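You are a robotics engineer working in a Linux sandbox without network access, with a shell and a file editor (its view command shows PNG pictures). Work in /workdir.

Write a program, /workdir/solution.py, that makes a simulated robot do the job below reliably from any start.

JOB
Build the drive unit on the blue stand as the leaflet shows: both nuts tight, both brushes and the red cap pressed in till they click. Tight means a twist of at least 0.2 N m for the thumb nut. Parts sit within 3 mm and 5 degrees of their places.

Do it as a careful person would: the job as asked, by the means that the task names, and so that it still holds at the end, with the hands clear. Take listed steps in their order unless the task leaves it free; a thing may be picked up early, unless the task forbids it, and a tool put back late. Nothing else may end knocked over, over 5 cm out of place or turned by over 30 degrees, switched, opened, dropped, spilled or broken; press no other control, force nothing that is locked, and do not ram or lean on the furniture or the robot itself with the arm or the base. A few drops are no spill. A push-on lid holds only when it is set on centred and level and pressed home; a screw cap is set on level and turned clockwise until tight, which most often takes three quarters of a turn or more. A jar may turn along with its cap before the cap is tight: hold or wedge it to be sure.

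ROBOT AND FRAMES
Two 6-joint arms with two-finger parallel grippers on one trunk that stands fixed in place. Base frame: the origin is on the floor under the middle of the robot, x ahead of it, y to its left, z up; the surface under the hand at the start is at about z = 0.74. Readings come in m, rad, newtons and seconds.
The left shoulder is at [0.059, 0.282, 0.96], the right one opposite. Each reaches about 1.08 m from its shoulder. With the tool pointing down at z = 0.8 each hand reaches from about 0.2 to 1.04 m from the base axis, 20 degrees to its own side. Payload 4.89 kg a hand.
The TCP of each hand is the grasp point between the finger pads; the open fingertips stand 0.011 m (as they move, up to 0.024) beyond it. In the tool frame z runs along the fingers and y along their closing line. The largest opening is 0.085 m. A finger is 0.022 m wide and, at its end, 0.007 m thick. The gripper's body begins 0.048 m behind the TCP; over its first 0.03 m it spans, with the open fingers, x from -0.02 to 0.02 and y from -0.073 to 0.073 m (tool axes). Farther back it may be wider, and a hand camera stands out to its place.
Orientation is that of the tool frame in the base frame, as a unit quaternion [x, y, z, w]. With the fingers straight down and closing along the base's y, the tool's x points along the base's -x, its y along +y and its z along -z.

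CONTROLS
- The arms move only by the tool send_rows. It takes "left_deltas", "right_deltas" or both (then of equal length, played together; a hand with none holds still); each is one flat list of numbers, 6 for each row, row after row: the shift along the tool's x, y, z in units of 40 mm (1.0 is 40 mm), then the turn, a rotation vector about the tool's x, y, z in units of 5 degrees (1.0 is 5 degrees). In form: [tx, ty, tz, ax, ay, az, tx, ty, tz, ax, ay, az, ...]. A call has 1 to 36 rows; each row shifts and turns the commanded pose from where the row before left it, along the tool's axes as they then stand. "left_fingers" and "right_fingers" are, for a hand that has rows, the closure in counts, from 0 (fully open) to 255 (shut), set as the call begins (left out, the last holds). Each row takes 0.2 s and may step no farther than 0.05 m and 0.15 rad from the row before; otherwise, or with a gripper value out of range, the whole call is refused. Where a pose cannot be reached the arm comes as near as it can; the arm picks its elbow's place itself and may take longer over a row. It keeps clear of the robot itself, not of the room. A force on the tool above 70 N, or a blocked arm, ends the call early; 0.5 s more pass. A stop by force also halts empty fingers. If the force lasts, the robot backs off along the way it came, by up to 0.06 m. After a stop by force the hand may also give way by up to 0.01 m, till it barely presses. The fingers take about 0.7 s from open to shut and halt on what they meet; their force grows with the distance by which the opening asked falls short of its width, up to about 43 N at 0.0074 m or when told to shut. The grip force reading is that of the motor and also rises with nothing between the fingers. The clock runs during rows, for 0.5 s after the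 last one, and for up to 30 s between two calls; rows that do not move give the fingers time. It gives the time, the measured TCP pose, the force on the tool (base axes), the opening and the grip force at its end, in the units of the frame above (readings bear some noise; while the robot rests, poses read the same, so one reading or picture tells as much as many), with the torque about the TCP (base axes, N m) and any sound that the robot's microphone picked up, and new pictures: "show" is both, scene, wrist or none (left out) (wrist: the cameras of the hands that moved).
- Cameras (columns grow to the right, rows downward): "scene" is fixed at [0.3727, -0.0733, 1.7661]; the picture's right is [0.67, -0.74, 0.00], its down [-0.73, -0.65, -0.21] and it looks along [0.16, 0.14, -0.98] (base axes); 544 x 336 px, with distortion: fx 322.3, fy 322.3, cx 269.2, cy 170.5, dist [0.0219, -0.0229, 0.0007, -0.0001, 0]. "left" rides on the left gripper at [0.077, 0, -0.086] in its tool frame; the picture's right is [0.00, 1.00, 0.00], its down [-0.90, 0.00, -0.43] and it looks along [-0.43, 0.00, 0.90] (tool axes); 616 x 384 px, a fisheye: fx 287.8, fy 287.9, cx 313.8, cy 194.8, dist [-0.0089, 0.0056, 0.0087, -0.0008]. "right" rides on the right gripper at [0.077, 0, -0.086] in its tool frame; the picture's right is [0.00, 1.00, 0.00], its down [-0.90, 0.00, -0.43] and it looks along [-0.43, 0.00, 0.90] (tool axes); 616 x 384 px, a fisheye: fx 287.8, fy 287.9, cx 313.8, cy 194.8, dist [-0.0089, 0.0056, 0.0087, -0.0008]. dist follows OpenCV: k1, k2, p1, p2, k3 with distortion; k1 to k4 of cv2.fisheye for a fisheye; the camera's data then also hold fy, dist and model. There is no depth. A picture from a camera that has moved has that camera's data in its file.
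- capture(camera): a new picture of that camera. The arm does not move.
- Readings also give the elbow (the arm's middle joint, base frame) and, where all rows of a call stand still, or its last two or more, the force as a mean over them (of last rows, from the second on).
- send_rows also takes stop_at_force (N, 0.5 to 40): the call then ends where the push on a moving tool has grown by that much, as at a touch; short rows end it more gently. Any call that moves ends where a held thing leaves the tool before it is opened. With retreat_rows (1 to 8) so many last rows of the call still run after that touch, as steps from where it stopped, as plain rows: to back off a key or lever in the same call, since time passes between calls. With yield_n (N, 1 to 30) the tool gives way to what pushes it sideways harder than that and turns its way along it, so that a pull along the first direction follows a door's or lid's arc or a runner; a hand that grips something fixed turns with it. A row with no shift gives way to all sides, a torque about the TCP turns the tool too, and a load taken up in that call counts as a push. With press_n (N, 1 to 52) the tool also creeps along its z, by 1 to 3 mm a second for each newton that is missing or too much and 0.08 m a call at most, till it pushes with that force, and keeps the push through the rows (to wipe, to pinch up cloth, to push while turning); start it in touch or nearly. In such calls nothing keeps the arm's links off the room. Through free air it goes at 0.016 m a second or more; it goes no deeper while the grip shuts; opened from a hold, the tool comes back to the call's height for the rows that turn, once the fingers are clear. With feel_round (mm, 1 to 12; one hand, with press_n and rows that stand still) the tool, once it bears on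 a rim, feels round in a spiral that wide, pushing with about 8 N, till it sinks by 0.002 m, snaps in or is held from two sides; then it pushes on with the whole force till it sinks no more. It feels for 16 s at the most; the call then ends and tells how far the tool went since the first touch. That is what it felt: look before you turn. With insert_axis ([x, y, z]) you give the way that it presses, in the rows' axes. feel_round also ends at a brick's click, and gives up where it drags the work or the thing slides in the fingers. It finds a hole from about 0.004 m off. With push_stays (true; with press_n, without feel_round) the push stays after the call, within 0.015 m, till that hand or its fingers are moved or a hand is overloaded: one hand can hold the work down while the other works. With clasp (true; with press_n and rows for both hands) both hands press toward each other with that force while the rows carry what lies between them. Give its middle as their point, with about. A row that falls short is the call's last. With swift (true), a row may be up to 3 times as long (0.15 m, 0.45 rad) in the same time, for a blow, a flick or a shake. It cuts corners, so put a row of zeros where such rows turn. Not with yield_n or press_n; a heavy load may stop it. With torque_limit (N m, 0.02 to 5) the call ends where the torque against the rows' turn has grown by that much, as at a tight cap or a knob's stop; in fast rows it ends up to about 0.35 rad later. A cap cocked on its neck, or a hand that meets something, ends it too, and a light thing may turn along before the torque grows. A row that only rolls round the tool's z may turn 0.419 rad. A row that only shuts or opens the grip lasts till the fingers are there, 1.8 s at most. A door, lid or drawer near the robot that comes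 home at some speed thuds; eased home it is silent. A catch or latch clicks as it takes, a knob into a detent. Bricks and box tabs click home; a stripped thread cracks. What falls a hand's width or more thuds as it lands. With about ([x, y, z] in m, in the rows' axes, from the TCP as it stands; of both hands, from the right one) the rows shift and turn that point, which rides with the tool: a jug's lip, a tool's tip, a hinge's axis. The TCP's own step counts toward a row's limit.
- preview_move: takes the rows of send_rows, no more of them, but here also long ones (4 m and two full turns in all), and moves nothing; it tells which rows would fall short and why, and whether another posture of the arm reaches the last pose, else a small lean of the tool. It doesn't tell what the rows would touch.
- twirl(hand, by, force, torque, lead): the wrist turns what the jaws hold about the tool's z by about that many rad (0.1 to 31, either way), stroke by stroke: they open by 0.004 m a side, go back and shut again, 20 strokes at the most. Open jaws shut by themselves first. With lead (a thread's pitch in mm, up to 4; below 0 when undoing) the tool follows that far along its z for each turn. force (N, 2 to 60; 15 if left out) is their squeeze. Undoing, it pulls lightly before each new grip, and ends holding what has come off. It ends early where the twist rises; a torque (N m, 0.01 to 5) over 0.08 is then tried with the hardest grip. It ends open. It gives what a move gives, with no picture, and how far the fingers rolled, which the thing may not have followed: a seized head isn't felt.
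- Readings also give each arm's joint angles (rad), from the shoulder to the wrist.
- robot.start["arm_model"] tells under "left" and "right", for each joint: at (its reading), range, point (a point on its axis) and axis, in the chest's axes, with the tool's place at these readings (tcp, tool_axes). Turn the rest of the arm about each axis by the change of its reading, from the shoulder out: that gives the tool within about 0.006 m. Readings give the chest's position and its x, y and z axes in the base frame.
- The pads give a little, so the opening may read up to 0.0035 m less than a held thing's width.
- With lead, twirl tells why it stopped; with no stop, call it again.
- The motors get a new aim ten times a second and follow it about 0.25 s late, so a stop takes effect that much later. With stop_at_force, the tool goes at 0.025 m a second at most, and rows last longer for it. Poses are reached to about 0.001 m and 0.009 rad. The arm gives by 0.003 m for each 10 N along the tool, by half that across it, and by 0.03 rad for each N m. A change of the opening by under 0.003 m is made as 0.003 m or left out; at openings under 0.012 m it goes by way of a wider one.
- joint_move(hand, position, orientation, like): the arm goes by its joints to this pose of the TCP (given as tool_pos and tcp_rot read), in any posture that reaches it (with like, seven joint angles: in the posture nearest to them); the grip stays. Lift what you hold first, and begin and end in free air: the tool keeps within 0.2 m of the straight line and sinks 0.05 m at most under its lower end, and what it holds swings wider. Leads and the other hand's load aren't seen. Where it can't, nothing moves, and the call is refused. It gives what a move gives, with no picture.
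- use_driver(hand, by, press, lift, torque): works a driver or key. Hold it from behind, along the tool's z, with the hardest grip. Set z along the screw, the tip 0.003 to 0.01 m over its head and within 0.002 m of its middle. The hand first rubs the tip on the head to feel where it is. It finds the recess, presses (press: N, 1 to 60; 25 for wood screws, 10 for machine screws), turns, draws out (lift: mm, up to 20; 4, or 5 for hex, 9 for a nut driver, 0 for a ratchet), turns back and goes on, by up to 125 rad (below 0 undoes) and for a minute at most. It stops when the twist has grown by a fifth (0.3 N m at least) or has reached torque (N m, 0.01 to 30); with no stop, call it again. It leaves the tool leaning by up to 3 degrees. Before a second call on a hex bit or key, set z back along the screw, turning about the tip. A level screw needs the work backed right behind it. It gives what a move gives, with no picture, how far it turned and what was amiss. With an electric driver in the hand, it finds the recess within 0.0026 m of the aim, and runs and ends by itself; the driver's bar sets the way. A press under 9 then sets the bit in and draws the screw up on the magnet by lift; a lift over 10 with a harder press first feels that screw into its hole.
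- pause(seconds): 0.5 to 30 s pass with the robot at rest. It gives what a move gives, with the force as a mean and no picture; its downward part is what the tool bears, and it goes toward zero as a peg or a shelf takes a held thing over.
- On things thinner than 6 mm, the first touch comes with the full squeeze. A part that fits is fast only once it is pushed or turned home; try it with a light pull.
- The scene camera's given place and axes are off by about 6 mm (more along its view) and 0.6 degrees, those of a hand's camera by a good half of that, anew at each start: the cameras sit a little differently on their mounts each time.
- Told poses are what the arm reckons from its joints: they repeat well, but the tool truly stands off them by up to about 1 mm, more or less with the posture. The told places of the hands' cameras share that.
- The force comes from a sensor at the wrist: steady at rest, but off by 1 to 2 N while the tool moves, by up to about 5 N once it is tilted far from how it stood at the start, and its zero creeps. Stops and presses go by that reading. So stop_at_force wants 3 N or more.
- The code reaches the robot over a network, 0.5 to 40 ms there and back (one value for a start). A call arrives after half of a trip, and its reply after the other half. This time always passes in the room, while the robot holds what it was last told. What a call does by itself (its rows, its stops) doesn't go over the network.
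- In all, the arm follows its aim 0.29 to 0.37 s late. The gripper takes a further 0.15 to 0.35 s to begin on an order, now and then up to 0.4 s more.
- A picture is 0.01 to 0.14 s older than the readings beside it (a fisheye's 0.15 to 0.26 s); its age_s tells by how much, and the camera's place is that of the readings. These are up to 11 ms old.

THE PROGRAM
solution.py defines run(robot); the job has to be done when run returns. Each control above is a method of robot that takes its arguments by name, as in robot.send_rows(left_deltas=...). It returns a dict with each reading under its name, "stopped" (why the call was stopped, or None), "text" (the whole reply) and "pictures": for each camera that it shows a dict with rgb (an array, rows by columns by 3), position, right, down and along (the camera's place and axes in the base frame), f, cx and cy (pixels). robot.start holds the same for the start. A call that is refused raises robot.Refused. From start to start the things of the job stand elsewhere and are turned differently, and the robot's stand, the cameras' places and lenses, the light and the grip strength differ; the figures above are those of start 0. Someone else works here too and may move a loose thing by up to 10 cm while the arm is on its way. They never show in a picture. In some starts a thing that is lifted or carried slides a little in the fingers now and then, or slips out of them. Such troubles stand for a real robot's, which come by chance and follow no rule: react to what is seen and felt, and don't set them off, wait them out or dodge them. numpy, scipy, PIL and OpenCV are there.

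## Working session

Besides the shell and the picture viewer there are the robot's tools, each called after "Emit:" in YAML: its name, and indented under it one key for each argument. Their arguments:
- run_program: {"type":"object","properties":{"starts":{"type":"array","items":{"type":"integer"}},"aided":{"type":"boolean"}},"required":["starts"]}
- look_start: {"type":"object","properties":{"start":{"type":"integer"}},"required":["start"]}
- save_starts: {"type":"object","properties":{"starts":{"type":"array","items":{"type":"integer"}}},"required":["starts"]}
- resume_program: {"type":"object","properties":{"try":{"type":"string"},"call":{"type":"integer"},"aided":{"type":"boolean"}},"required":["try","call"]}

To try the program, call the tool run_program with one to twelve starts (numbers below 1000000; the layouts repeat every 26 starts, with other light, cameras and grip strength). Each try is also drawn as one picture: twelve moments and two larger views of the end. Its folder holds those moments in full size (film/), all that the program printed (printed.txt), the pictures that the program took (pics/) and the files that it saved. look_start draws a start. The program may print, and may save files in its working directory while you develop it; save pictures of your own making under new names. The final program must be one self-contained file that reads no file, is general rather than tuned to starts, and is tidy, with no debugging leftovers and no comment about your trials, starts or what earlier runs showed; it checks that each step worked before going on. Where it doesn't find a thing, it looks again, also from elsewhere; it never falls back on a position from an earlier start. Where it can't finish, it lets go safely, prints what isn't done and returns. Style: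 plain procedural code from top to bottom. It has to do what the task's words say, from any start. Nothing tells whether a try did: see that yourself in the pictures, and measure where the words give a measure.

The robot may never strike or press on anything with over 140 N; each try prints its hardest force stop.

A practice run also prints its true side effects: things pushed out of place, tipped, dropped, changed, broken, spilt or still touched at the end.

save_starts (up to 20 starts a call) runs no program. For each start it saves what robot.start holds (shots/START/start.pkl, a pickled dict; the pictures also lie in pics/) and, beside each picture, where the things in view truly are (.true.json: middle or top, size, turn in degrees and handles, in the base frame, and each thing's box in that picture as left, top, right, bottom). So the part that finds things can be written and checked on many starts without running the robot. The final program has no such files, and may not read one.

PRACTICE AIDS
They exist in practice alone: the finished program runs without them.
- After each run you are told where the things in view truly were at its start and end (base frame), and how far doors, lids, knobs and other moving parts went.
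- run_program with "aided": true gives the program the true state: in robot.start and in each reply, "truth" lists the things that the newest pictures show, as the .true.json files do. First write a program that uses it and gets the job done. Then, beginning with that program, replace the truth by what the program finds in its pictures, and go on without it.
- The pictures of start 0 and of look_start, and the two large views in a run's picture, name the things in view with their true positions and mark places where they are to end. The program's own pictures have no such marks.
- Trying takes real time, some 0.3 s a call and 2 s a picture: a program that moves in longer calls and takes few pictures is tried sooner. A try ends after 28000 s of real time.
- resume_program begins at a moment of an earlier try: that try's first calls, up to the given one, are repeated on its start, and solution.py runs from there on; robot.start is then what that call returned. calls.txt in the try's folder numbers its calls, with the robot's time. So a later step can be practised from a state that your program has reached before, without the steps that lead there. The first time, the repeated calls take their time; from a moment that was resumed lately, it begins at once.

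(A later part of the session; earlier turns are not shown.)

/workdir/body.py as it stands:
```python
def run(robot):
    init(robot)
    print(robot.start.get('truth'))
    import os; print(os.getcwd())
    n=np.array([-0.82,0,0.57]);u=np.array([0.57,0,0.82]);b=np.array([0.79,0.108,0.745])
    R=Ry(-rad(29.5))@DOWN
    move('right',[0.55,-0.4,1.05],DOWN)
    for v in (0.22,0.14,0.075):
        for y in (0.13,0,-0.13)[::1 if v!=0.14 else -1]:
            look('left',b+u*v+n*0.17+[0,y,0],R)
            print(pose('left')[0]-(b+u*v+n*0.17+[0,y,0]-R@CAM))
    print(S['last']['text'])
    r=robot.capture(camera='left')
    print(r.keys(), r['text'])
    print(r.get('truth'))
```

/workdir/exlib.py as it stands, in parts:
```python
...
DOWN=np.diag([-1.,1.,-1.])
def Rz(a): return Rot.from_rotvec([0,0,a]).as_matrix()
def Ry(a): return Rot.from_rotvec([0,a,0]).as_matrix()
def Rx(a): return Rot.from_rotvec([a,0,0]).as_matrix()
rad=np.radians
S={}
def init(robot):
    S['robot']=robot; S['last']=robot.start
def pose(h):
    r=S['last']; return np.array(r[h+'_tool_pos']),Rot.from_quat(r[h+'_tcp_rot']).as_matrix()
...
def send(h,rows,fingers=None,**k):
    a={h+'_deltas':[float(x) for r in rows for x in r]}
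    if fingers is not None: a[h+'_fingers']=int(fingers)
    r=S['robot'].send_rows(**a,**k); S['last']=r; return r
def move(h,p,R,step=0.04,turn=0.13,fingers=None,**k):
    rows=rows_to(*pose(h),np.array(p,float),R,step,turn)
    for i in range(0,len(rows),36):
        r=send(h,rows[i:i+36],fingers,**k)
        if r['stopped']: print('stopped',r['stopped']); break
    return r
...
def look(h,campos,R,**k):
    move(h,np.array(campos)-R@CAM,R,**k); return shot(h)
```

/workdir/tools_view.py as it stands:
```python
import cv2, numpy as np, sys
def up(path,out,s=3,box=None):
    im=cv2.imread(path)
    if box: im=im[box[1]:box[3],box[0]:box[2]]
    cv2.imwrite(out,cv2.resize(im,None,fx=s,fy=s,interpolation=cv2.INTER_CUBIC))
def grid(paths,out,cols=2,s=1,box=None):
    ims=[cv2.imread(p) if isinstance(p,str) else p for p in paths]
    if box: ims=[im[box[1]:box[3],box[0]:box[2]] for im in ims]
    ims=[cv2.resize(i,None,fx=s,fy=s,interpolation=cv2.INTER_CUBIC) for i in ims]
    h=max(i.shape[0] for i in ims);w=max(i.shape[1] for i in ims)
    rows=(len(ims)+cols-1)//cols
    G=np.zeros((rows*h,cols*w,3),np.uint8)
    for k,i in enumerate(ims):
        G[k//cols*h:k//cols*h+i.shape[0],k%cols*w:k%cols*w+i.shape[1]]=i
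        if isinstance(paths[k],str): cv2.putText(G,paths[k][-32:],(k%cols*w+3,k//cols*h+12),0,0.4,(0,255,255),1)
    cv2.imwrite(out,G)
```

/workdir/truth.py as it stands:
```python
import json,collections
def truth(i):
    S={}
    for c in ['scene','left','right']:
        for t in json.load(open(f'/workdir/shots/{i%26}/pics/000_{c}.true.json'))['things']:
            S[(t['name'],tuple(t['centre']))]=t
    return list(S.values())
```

View /workdir/view/l0.png

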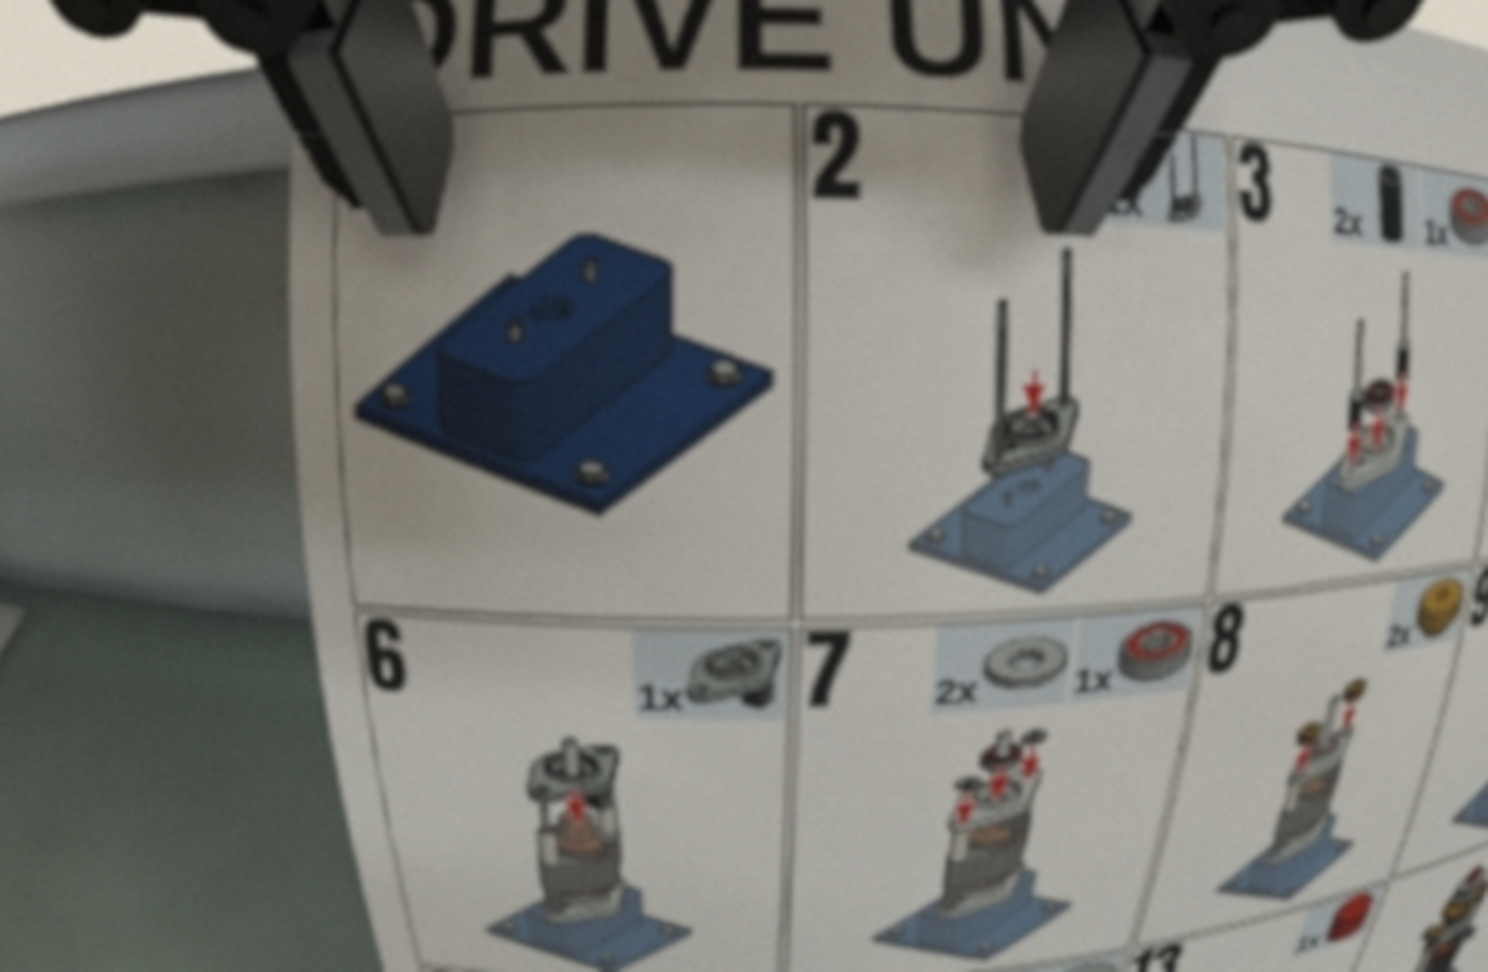

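View /workdir/view/l2.png

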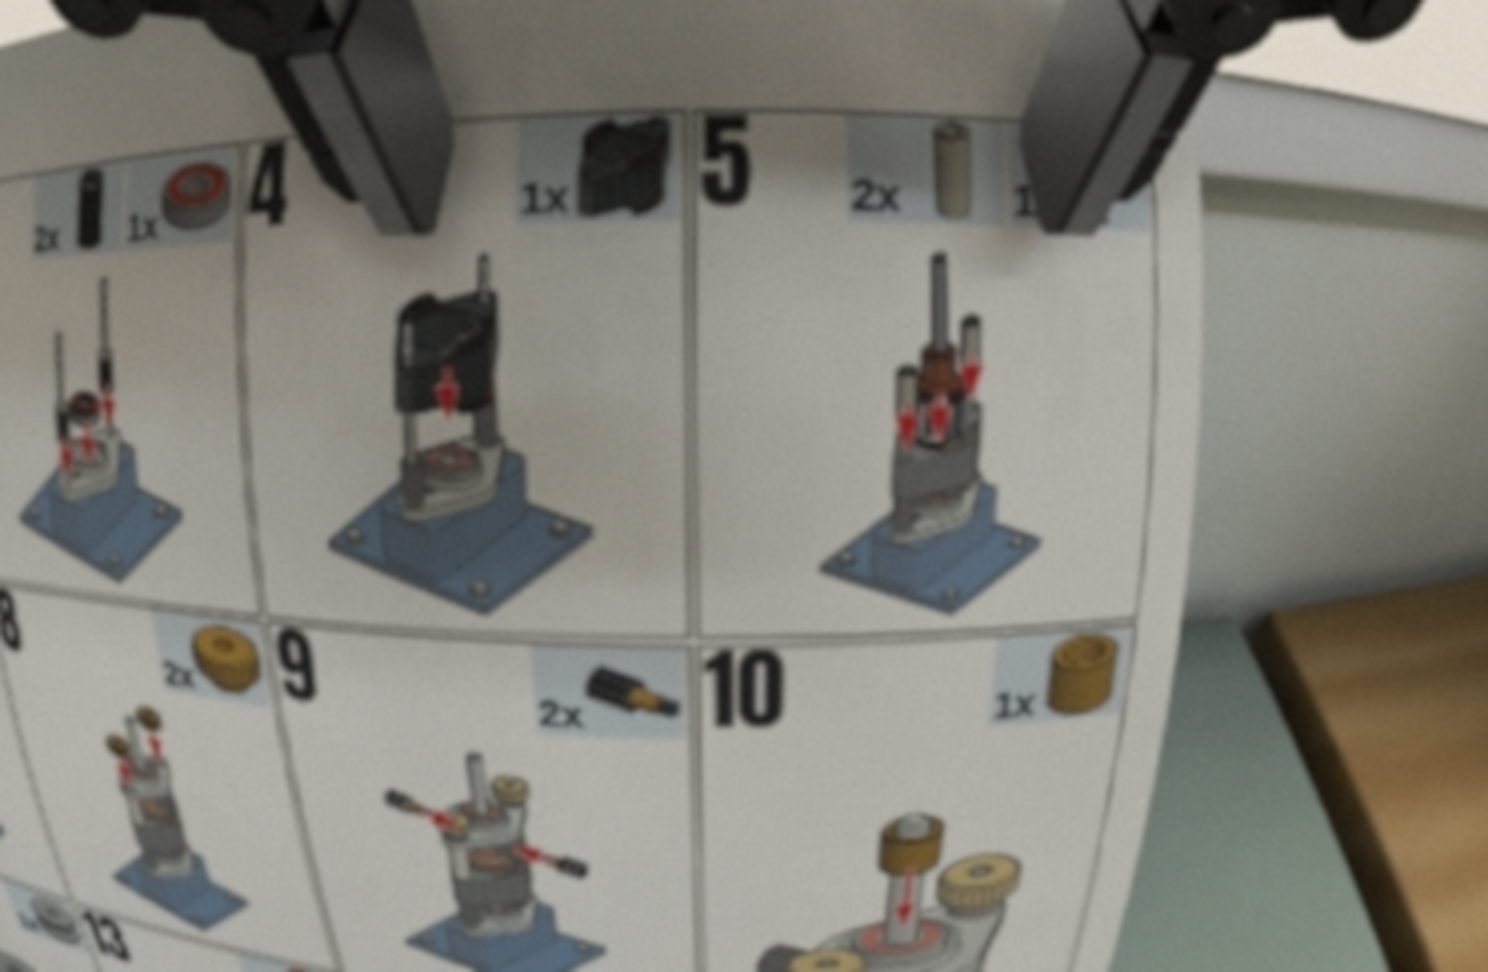

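View /workdir/view/l6.png

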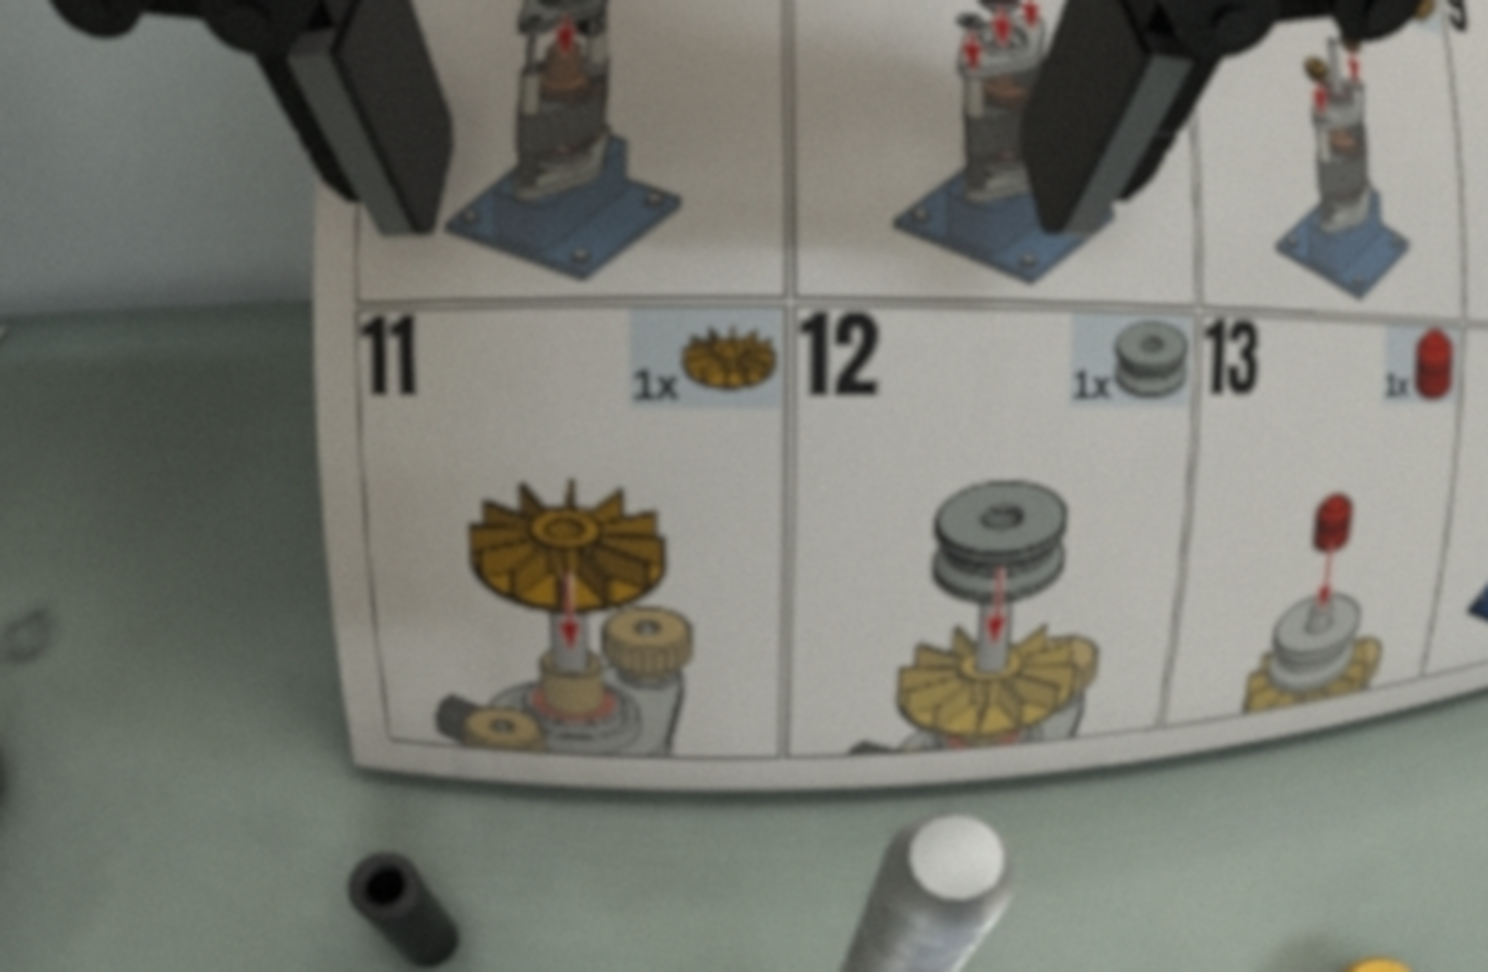

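View /workdir/view/l3.png

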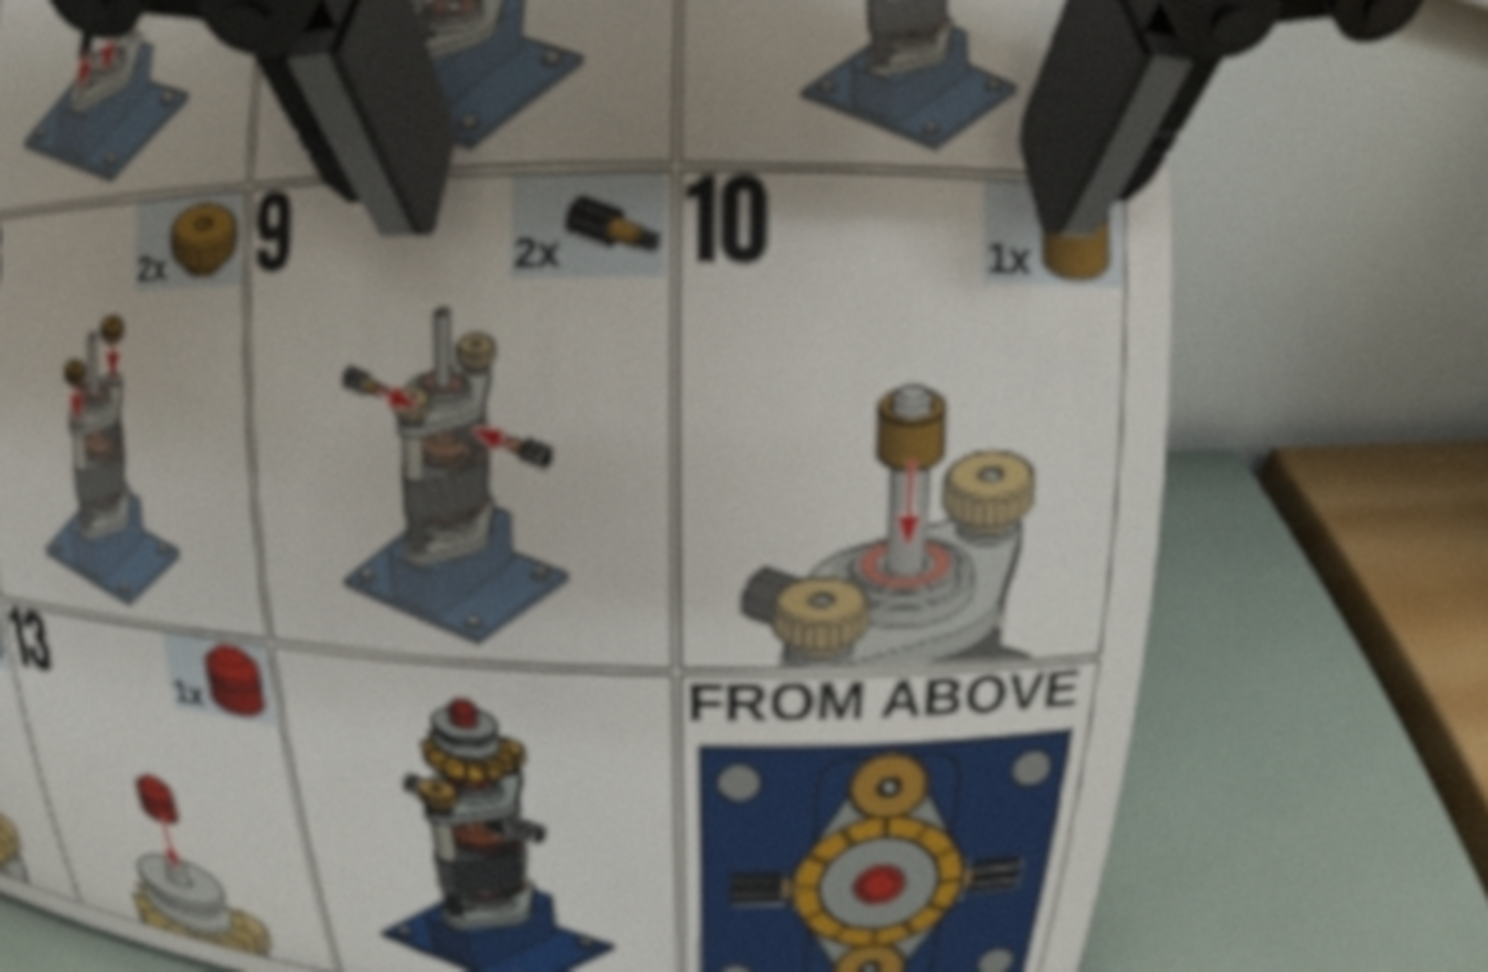

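```bash
cd /workdir
python3 -c "
import cv2,numpy as np
for i in range(26):
    o=[]
    for c in ('left','right'):
        im=cv2.imread(f'shots/{i}/pics/000_{c}.png').astype(np.float32);g=im.mean(2)
        g1=cv2.GaussianBlur(g,(0,0),0.6);g2=cv2.GaussianBlur(g,(0,0),2)
        m=lambda g:np.percentile(np.hypot(cv2.Sobel(g,-1,1,0),cv2.Sobel(g,-1,0,1)),99.5)
        n=np.median(abs(g-cv2.GaussianBlur(g,(0,0),1.5)))
        o.append('%s sharp %.2f noise %.2f mean %d'%(c,m(g1)/m(g2),n,g.mean()))
    print(i,*o)
from tools_view import *
grid([f'shots/{i}/pics/000_left.png' for i in (1,3,5,6,9,12,14,16,19)],'view/d.png',3,0.9)
"
```

```text
0 left sharp 1.63 noise 0.95 mean 100 right sharp 1.92 noise 0.86 mean 106
1 left sharp 1.96 noise 0.99 mean 88 right sharp 1.92 noise 1.35 mean 108
2 left sharp 2.18 noise 1.05 mean 146 right sharp 1.94 noise 1.33 mean 151
3 left sharp 2.00 noise 1.38 mean 96 right sharp 1.77 noise 0.97 mean 116
4 left sharp 1.95 noise 0.85 mean 113 right sharp 1.93 noise 1.13 mean 124
5 left sharp 1.68 noise 1.18 mean 109 right sharp 2.10 noise 2.02 mean 124
6 left sharp 2.11 noise 1.28 mean 78 right sharp 2.15 noise 1.74 mean 101
7 left sharp 1.94 noise 0.75 mean 95 right sharp 1.88 noise 1.39 mean 113
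8 left sharp 1.72 noise 1.60 mean 113 right sharp 1.99 noise 1.38 mean 99
9 left sharp 1.87 noise 1.17 mean 133 right sharp 1.80 noise 1.07 mean 132
10 left sharp 1.91 noise 1.75 mean 88 right sharp 1.74 noise 1.90 mean 122
11 left sharp 1.70 noise 1.60 mean 115 right sharp 1.91 noise 1.56 mean 145
12 left sharp 1.99 noise 0.95 mean 126 right sharp 2.12 noise 1.05 mean 151
13 left sharp 2.09 noise 1.38 mean 136 right sharp 1.79 noise 1.04 mean 124
14 left sharp 1.97 noise 1.90 mean 109 right sharp 1.72 noise 0.98 mean 113
15 left sharp 1.61 noise 1.15 mean 138 right sharp 1.87 noise 1.47 mean 126
16 left sharp 1.96 noise 1.33 mean 143 right sharp 1.94 noise 0.90 mean 148
17 left sharp 1.85 noise 1.09 mean 100 right sharp 1.91 noise 1.93 mean 113
18 left sharp 1.87 noise 1.57 mean 122 right sharp 1.85 noise 1.96 mean 122
19 left sharp 1.91 noise 0.98 mean 148 right sharp 2.13 noise 2.11 mean 143
20 left sharp 2.21 noise 1.71 mean 115 right sharp 1.82 noise 0.84 mean 112
21 left sharp 2.02 noise 2.06 mean 109 right sharp 1.93 noise 1.02 mean 129
22 left sharp 2.12 noise 1.37 mean 122 right sharp 1.91 noise 2.15 mean 132
23 left sharp 1.87 noise 1.46 mean 109 right sharp 1.82 noise 0.85 mean 117
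24 left sharp 1.98 noise 1.11 mean 115 right sharp 1.77 noise 1.37 mean 150
25 left sharp 2.14 noise 1.49 mean 92 right sharp 1.63 noise 1.42 mean 106
```

View /workdir/view/d.png

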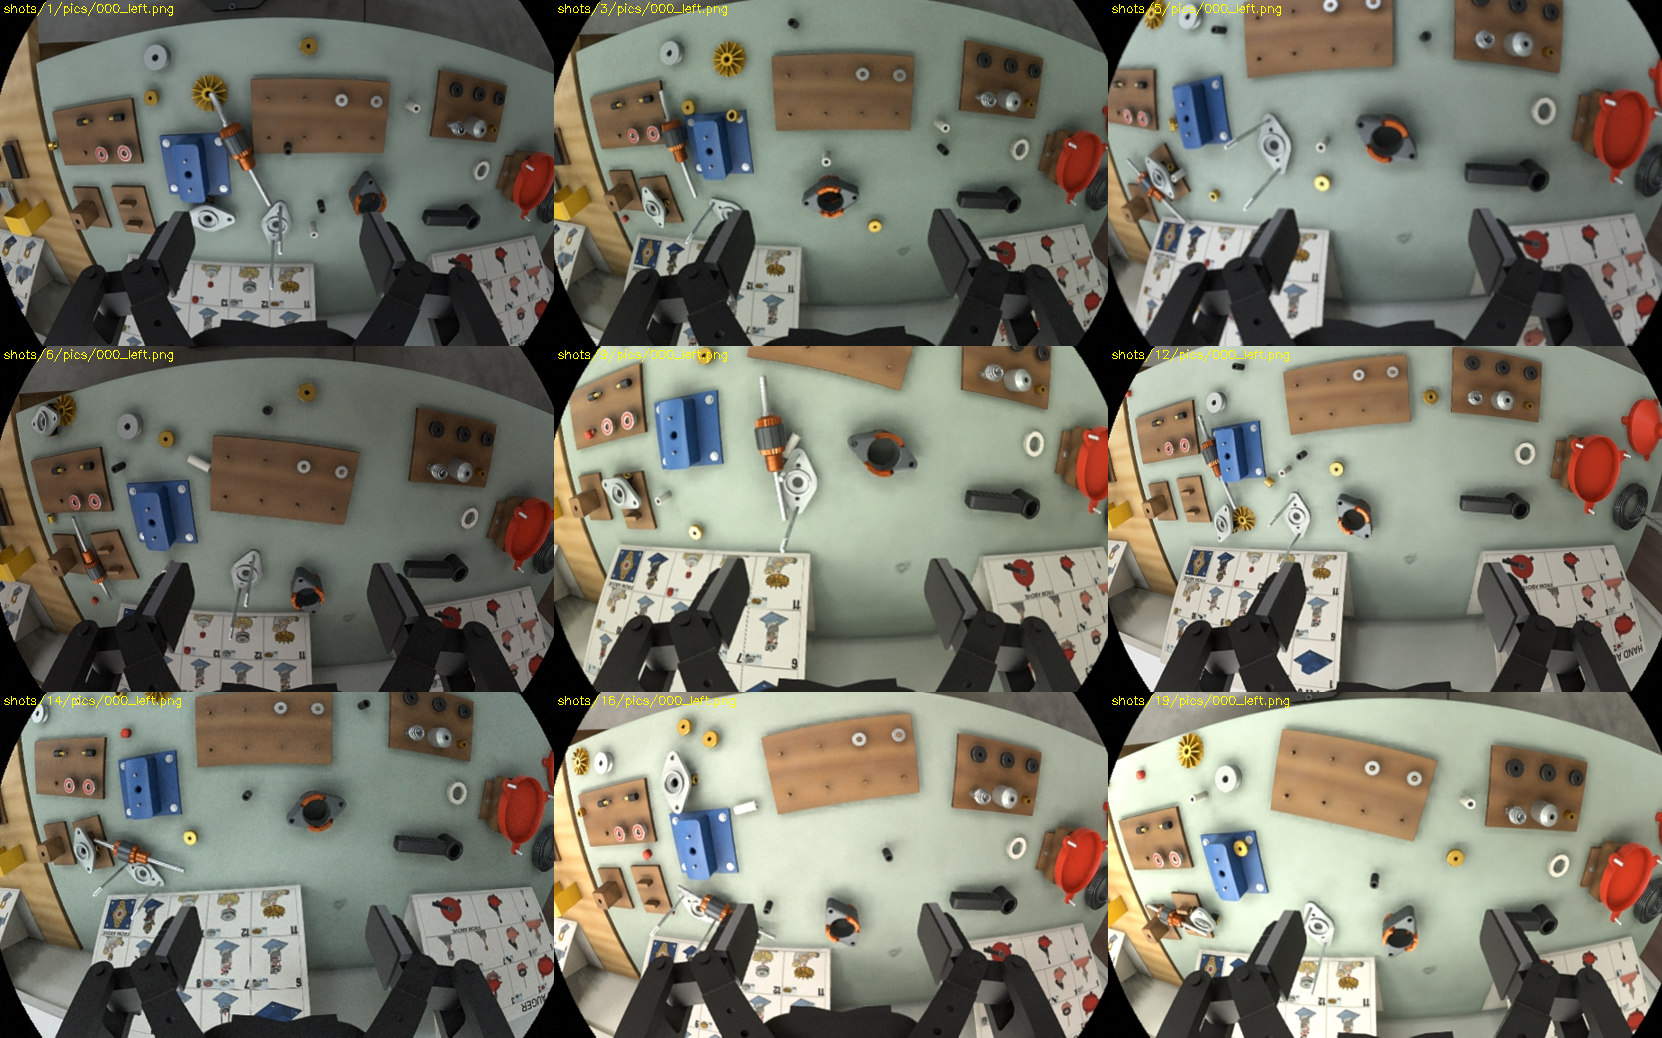

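```bash
cd /workdir && cat >> exlib.py <<'E'
AL=np.array([-0.43,0,0.903])
def aim(h,target,dist,yaw,tilt=0,roll=0,off=12,**k):
    R=Rz(rad(yaw))@Ry(rad(-tilt))@Rx(rad(roll))@DOWN
    d=R@Ry(rad(off))@AL
    return look(h,np.array(target)-d*dist,R,**k)
E
cat > body.py <<'E'
import time
def run(robot):
    init(robot)
    t=time.time()
    move('right',[0.5,-0.45,1.1],DOWN)
    h='left'
    move(h,[0.55,0.2,1.0],DOWN)
    for i in range(4):
        r=send(h,[np.zeros(6)]);print('still',r['left_tool_pos'],r['left_tcp_rot'],r['left_ft_force'],r['clock'])
    for i in range(6):
        r=send(h,[[0.0002/0.04,0,0,0,0,0]]);print('0.2mm',r['left_tool_pos'],r['left_tcp_rot'],r['left_ft_force'],r['clock'])
    for i in range(6):
        r=send(h,[[(-1)**i,(-1)**i*0.5,0,0,0,0]]*2);print('big',r['left_tool_pos'],r['left_tcp_rot'],r['left_ft_force'],r['clock'])
    for c in (30,60,90,120,150,180,200,210,220,230,240,255,200,150,100,0):
        r=send(h,[np.zeros(6)],c);print(c,r['left_opening'],r['left_grasp_force'],r['clock'])
    print(time.time()-t)
    T=[0.62,0.06,0.76]
    for yaw,tilt,roll,d in ((0,0,0,0.26),(0,25,0,0.3),(0,-25,0,0.3),(0,0,30,0.3),(0,0,-30,0.3),(-80,0,0,0.26),(-80,25,0,0.3),(80,0,0,0.26),(80,25,0,0.3),(0,0,0,0.4)):
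        p=aim(h,T,d,yaw,tilt,roll);P,R=pose(h)
        print(np.round(R.T@(p['position']-P),4),np.round(R.T@p['along'],4),np.round(R.T@p['right'],4),S['last']['left_joint angles'],S['last']['left_ft_force'])
    print(time.time()-t)
    for T in ([0.533,0.414,0.75],[0.424,0.361,0.76],[0.50,0.27,0.76],[0.452,0.075,0.75],[0.51,0.016,0.75],[0.53,-0.12,0.755],[0.58,-0.1,0.755]):
        aim(h,T,0.135,0,0,0); aim(h,T,0.14,0,35,0,off=15)
        move(h,pose(h)[0]+[0,0,0.06],DOWN)
    print(time.time()-t)
E
cat exlib.py body.py > solution.py
```

```text
(no output)
```

Emit:
run_program:
  starts: [12]
  aided: true

```text
start 12: the program ran to its end; ended at 98 s after 89 calls; force stops 0; side effects: none; picture: runs/004_start12/film.png
truly, at the start (base frame, m): end shield middle [0.751, 0.164, 0.803], turned 89.0 degrees; field stack middle [0.745, 0.283, 0.763], turned -55.0 degrees; motor armature middle [0.628, 0.01, 0.766], turned 106.0 degrees; brush bracket middle [0.759, -0.004, 0.763], turned -121.0 degrees; ball bearing middle [0.582, -0.074, 0.759], turned -90.0 degrees; short sleeve middle [0.452, 0.075, 0.753], turned -116.0 degrees; long sleeve middle [0.424, 0.361, 0.757], turned 98.0 degrees; thick washer middle [0.494, 0.351, 0.758], turned -86.0 degrees; ball bearing middle [0.582, -0.128, 0.759], turned -90.0 degrees; short sleeve middle [0.63, 0.192, 0.753], turned -108.0 degrees; long sleeve middle [0.656, 0.158, 0.757], turned 72.0 degrees; thick washer middle [0.498, 0.297, 0.758], turned -86.0 degrees; shaft collar middle [0.679, 0.118, 0.749], turned -44.0 degrees; cooling fan middle [0.758, 0.035, 0.746], turned 57.0 degrees; belt pulley middle [0.51, 0.016, 0.749], turned -23.0 degrees; thumb nut middle [0.533, 0.414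, 0.747], turned 36.0 degrees
truly, at the end (base frame, m): end shield middle [0.751, 0.164, 0.803], turned 89.0 degrees; field stack middle [0.745, 0.283, 0.763], turned -55.0 degrees; motor armature middle [0.628, 0.01, 0.766], turned 106.0 degrees; brush bracket middle [0.759, -0.004, 0.763], turned -121.0 degrees; ball bearing middle [0.582, -0.074, 0.759], turned -90.0 degrees; short sleeve middle [0.452, 0.075, 0.753], turned -116.0 degrees; long sleeve middle [0.424, 0.361, 0.757], turned 98.0 degrees; thick washer middle [0.494, 0.351, 0.758], turned -86.0 degrees; ball bearing middle [0.582, -0.128, 0.759], turned -90.0 degrees; short sleeve middle [0.63, 0.192, 0.753], turned -108.0 degrees; long sleeve middle [0.656, 0.158, 0.757], turned 72.0 degrees; thick washer middle [0.498, 0.297, 0.758], turned -86.0 degrees; shaft collar middle [0.679, 0.118, 0.749], turned -44.0 degrees; cooling fan middle [0.758, 0.035, 0.746], turned 57.0 degrees; belt pulley middle [0.51, 0.016, 0.749], turned -23.0 degrees; thumb nut middle [0.594, 0.442, 0.747], turned 52.0 degrees
] [0.1, -0.1, 0.0] 10.3
0.2mm [0.5487, 0.2004, 0.9999] [0.0, 1.0, 0.001, 0.0] [0.1, 0.0, -0.1] 11.2
0.2mm [0.5488, 0.2004, 0.9999] [0.0, 1.0, 0.001, -0.001] [0.1, -0.2, -0.2] 12.0
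big [0.4688, 0.2399, 0.9992] [0.0, 1.0, -0.001, 0.001] [0.0, 0.2, 0.0] 13.0
big [0.5485, 0.1998, 1.0003] [0.0, 1.0, 0.002, -0.002] [-0.3, -0.1, 0.1] 14.0
big [0.4687, 0.2406, 0.9993] [0.0, 1.0, -0.001, 0.001] [0.0, 0.4, -0.1] 15.0
big [0.5486, 0.1997, 0.9998] [0.0, 1.0, 0.002, -0.003] [-0.3, 0.0, 0.0] 16.0
big [0.469, 0.2394, 0.9998] [0.0, 1.0, 0.0, 0.001] [0.2, -0.3, -0.1] 17.0
big [0.5492, 0.1998, 1.0001] [0.0, 1.0, 0.002, -0.002] [-0.6, 0.0, 0.2] 18.1
30 0.0752 0.1 19.3
60 0.0653 0.1 20.5
90 0.0552 0.1 21.7
120 0.0451 0.0 22.9
150 0.0352 0.0 24.1
180 0.0256 0.0 25.3
200 0.0184 0.0 26.3
210 0.0157 0.0 27.7
220 0.0115 0.1 29.1
230 0.0088 0.0 30.6
240 0.004 0.1 32.0
255 0.0 25.8 33.3
200 0.0179 0.2 34.5
150 0.0347 0.2 35.7
100 0.052 0.2 36.9
0 0.0848 0.1 38.3
28.305490970611572
[ 0.0761 -0.0008 -0.085 ] [-0.4285 -0.0012  0.9036] [1.0e-04 1.0e+00 1.4e-03] [0.36, 0.513, 0.0, 1.48, 1.993, 1.571, 0.36] [-0.2, 0.4, -0.2]
[ 0.0771 -0.0011 -0.085 ] [-0.4286 -0.      0.9034] [-7.e-04  1.e+00 -3.e-04] [0.501, 0.243, 0.0, 1.997, 2.634, 1.773, 0.457] [0.4, -0.2, -0.2]
[ 0.0756 -0.0012 -0.0851] [-4.289e-01  5.000e-04  9.033e-01] [ 9.e-04  1.e+00 -1.e-04] [0.284, 0.944, 0.0, 0.641, 1.161, 1.452, 0.262] [-0.6, -0.1, -0.3]
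[ 0.0765 -0.0016 -0.0858] [-0.4295 -0.      0.9031] [-1.3e-03  1.0e+00 -7.0e-04] [0.634, 0.853, 0.0, 0.867, 1.395, 1.983, 0.707] [1.7, 0.5, -1.0]
[ 0.0759 -0.     -0.0847] [-4.290e-01 -4.000e-04  9.033e-01] [8.e-04 1.e+00 9.e-04] [0.005, 0.332, 0.0, 1.813, 2.15, 1.051, 0.002] [-1.5, -0.1, 0.4]
[ 0.0757  0.0005 -0.0848] [-0.4304 -0.0023  0.9026] [1.0e-04 1.0e+00 2.6e-03] [0.391, 0.511, 0.0, 1.487, 1.995, 1.571, -1.009] [0.1, 0.1, -0.3]
[ 0.0768  0.0005 -0.0847] [-4.306e-01  6.000e-04  9.025e-01] [1.800e-03 9.999e-01 1.000e-04] [0.082, 0.269, 0.0, 1.878, 2.264, 1.145, -1.281] [-0.9, -0.1, -0.1]
[ 0.0775 -0.0009 -0.0849] [-0.4291  0.0016  0.9032] [ 1.0e-04  1.0e+00 -1.9e-03] [0.346, 0.473, 0.0, 1.546, 2.016, 1.576, 1.744] [-0.1, 0.3, -0.4]
[ 0.078  -0.0006 -0.0853] [-0.4302  0.0021  0.9027] [ 1.0000e-04  1.0001e+00 -2.4000e-03] [0.618, 0.672, 0.0, 1.166, 1.648, 1.962, 2.044] [1.9, 0.1, -1.3]
[ 0.0758 -0.0004 -0.0846] [-4.294e-01 -2.000e-04  9.031e-01] [-6.e-04  1.e+00 -2.e-04] [0.379, 0.361, 0.0, 1.344, 1.702, 1.571, 0.384] [0.3, -0.2, -0.4]
64.21031212806702
108.85338521003723
```

```bash
cd /workdir; ls runs; cat runs/*_start12/printed.txt; ls runs/*_start12/pics/*png
```

```text
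003_start0
004_start12
still [0.55, 0.2002, 0.9998] [0.0, 1.0, 0.001, -0.001] [-0.3, -0.3, 0.0] 4.7
still [0.55, 0.2003, 0.9998] [0.0, 1.0, 0.001, -0.001] [-0.1, 0.0, 0.2] 5.5
still [0.55, 0.2003, 0.9998] [0.0, 1.0, 0.001, -0.001] [0.0, -0.1, 0.0] 6.3
still [0.55, 0.2003, 0.9998] [0.0, 1.0, 0.001, -0.001] [0.0, -0.2, 0.2] 7.1
0.2mm [0.55, 0.2003, 0.9998] [0.0, 1.0, 0.001, -0.001] [0.1, -0.4, -0.1] 7.9
0.2mm [0.55, 0.2003, 0.9998] [0.0, 1.0, 0.001, -0.001] [0.0, -0.3, 0.1] 8.7
0.2mm [0.55, 0.2003, 0.9998] [0.0, 1.0, 0.001, -0.001] [0.1, -0.2, -0.1] 9.5
0.2mm [0.55, 0.2003, 0.9998] [0.0, 1.0, 0.001, -0.001] [0.1, -0.1, 0.0] 10.3
0.2mm [0.5487, 0.2004, 0.9999] [0.0, 1.0, 0.001, 0.0] [0.1, 0.0, -0.1] 11.2
0.2mm [0.5488, 0.2004, 0.9999] [0.0, 1.0, 0.001, -0.001] [0.1, -0.2, -0.2] 12.0
big [0.4688, 0.2399, 0.9992] [0.0, 1.0, -0.001, 0.001] [0.0, 0.2, 0.0] 13.0
big [0.5485, 0.1998, 1.0003] [0.0, 1.0, 0.002, -0.002] [-0.3, -0.1, 0.1] 14.0
big [0.4687, 0.2406, 0.9993] [0.0, 1.0, -0.001, 0.001] [0.0, 0.4, -0.1] 15.0
big [0.5486, 0.1997, 0.9998] [0.0, 1.0, 0.002, -0.003] [-0.3, 0.0, 0.0] 16.0
big [0.469, 0.2394, 0.9998] [0.0, 1.0, 0.0, 0.001] [0.2, -0.3, -0.1] 17.0
big [0.5492, 0.1998, 1.0001] [0.0, 1.0, 0.002, -0.002] [-0.6, 0.0, 0.2] 18.1
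30 0.0752 0.1 19.3
60 0.0653 0.1 20.5
90 0.0552 0.1 21.7
120 0.0451 0.0 22.9
150 0.0352 0.0 24.1
180 0.0256 0.0 25.3
200 0.0184 0.0 26.3
210 0.0157 0.0 27.7
220 0.0115 0.1 29.1
230 0.0088 0.0 30.6
240 0.004 0.1 32.0
255 0.0 25.8 33.3
200 0.0179 0.2 34.5
150 0.0347 0.2 35.7
100 0.052 0.2 36.9
0 0.0848 0.1 38.3
28.305490970611572
[ 0.0761 -0.0008 -0.085 ] [-0.4285 -0.0012  0.9036] [1.0e-04 1.0e+00 1.4e-03] [0.36, 0.513, 0.0, 1.48, 1.993, 1.571, 0.36] [-0.2, 0.4, -0.2]
[ 0.0771 -0.0011 -0.085 ] [-0.4286 -0.      0.9034] [-7.e-04  1.e+00 -3.e-04] [0.501, 0.243, 0.0, 1.997, 2.634, 1.773, 0.457] [0.4, -0.2, -0.2]
[ 0.0756 -0.0012 -0.0851] [-4.289e-01  5.000e-04  9.033e-01] [ 9.e-04  1.e+00 -1.e-04] [0.284, 0.944, 0.0, 0.641, 1.161, 1.452, 0.262] [-0.6, -0.1, -0.3]
[ 0.0765 -0.0016 -0.0858] [-0.4295 -0.      0.9031] [-1.3e-03  1.0e+00 -7.0e-04] [0.634, 0.853, 0.0, 0.867, 1.395, 1.983, 0.707] [1.7, 0.5, -1.0]
[ 0.0759 -0.     -0.0847] [-4.290e-01 -4.000e-04  9.033e-01] [8.e-04 1.e+00 9.e-04] [0.005, 0.332, 0.0, 1.813, 2.15, 1.051, 0.002] [-1.5, -0.1, 0.4]
[ 0.0757  0.0005 -0.0848] [-0.4304 -0.0023  0.9026] [1.0e-04 1.0e+00 2.6e-03] [0.391, 0.511, 0.0, 1.487, 1.995, 1.571, -1.009] [0.1, 0.1, -0.3]
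[ 0.0768  0.0005 -0.0847] [-4.306e-01  6.000e-04  9.025e-01] [1.800e-03 9.999e-01 1.000e-04] [0.082, 0.269, 0.0, 1.878, 2.264, 1.145, -1.281] [-0.9, -0.1, -0.1]
[ 0.0775 -0.0009 -0.0849] [-0.4291  0.0016  0.9032] [ 1.0e-04  1.0e+00 -1.9e-03] [0.346, 0.473, 0.0, 1.546, 2.016, 1.576, 1.744] [-0.1, 0.3, -0.4]
[ 0.078  -0.0006 -0.0853] [-0.4302  0.0021  0.9027] [ 1.0000e-04  1.0001e+00 -2.4000e-03] [0.618, 0.672, 0.0, 1.166, 1.648, 1.962, 2.044] [1.9, 0.1, -1.3]
[ 0.0758 -0.0004 -0.0846] [-4.294e-01 -2.000e-04  9.031e-01] [-6.e-04  1.e+00 -2.e-04] [0.379, 0.361, 0.0, 1.344, 1.702, 1.571, 0.384] [0.3, -0.2, -0.4]
64.21031212806702
108.85338521003723
runs/004_start12/pics/000_left.png
runs/004_start12/pics/000_right.png
runs/004_start12/pics/000_scene.png
runs/004_start12/pics/043_left.png
runs/004_start12/pics/045_left.png
runs/004_start12/pics/047_left.png
runs/004_start12/pics/050_left.png
runs/004_start12/pics/052_left.png
runs/004_start12/pics/055_left.png
runs/004_start12/pics/057_left.png
runs/004_start12/pics/060_left.png
runs/004_start12/pics/062_left.png
runs/004_start12/pics/064_left.png
runs/004_start12/pics/067_left.png
runs/004_start12/pics/069_left.png
runs/004_start12/pics/072_left.png
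runs/004_start12/pics/075_left.png
runs/004_start12/pics/078_left.png
runs/004_start12/pics/080_left.png
runs/004_start12/pics/084_left.png
runs/004_start12/pics/086_left.png
runs/004_start12/pics/090_left.png
runs/004_start12/pics/092_left.png
runs/004_start12/pics/096_left.png
runs/004_start12/pics/098_left.png
runs/004_start12/pics/101_left.png
runs/004_start12/pics/104_left.png
```

```bash
cd /workdir
python3 -c "
from tools_view import *
grid([f'runs/004_start12/pics/{i:03d}_left.png' for i in (43,69,75,78,80,86,92,96,98,101,104,57)],'view/d.png',3,1)
"
```

```text
(no output)
```

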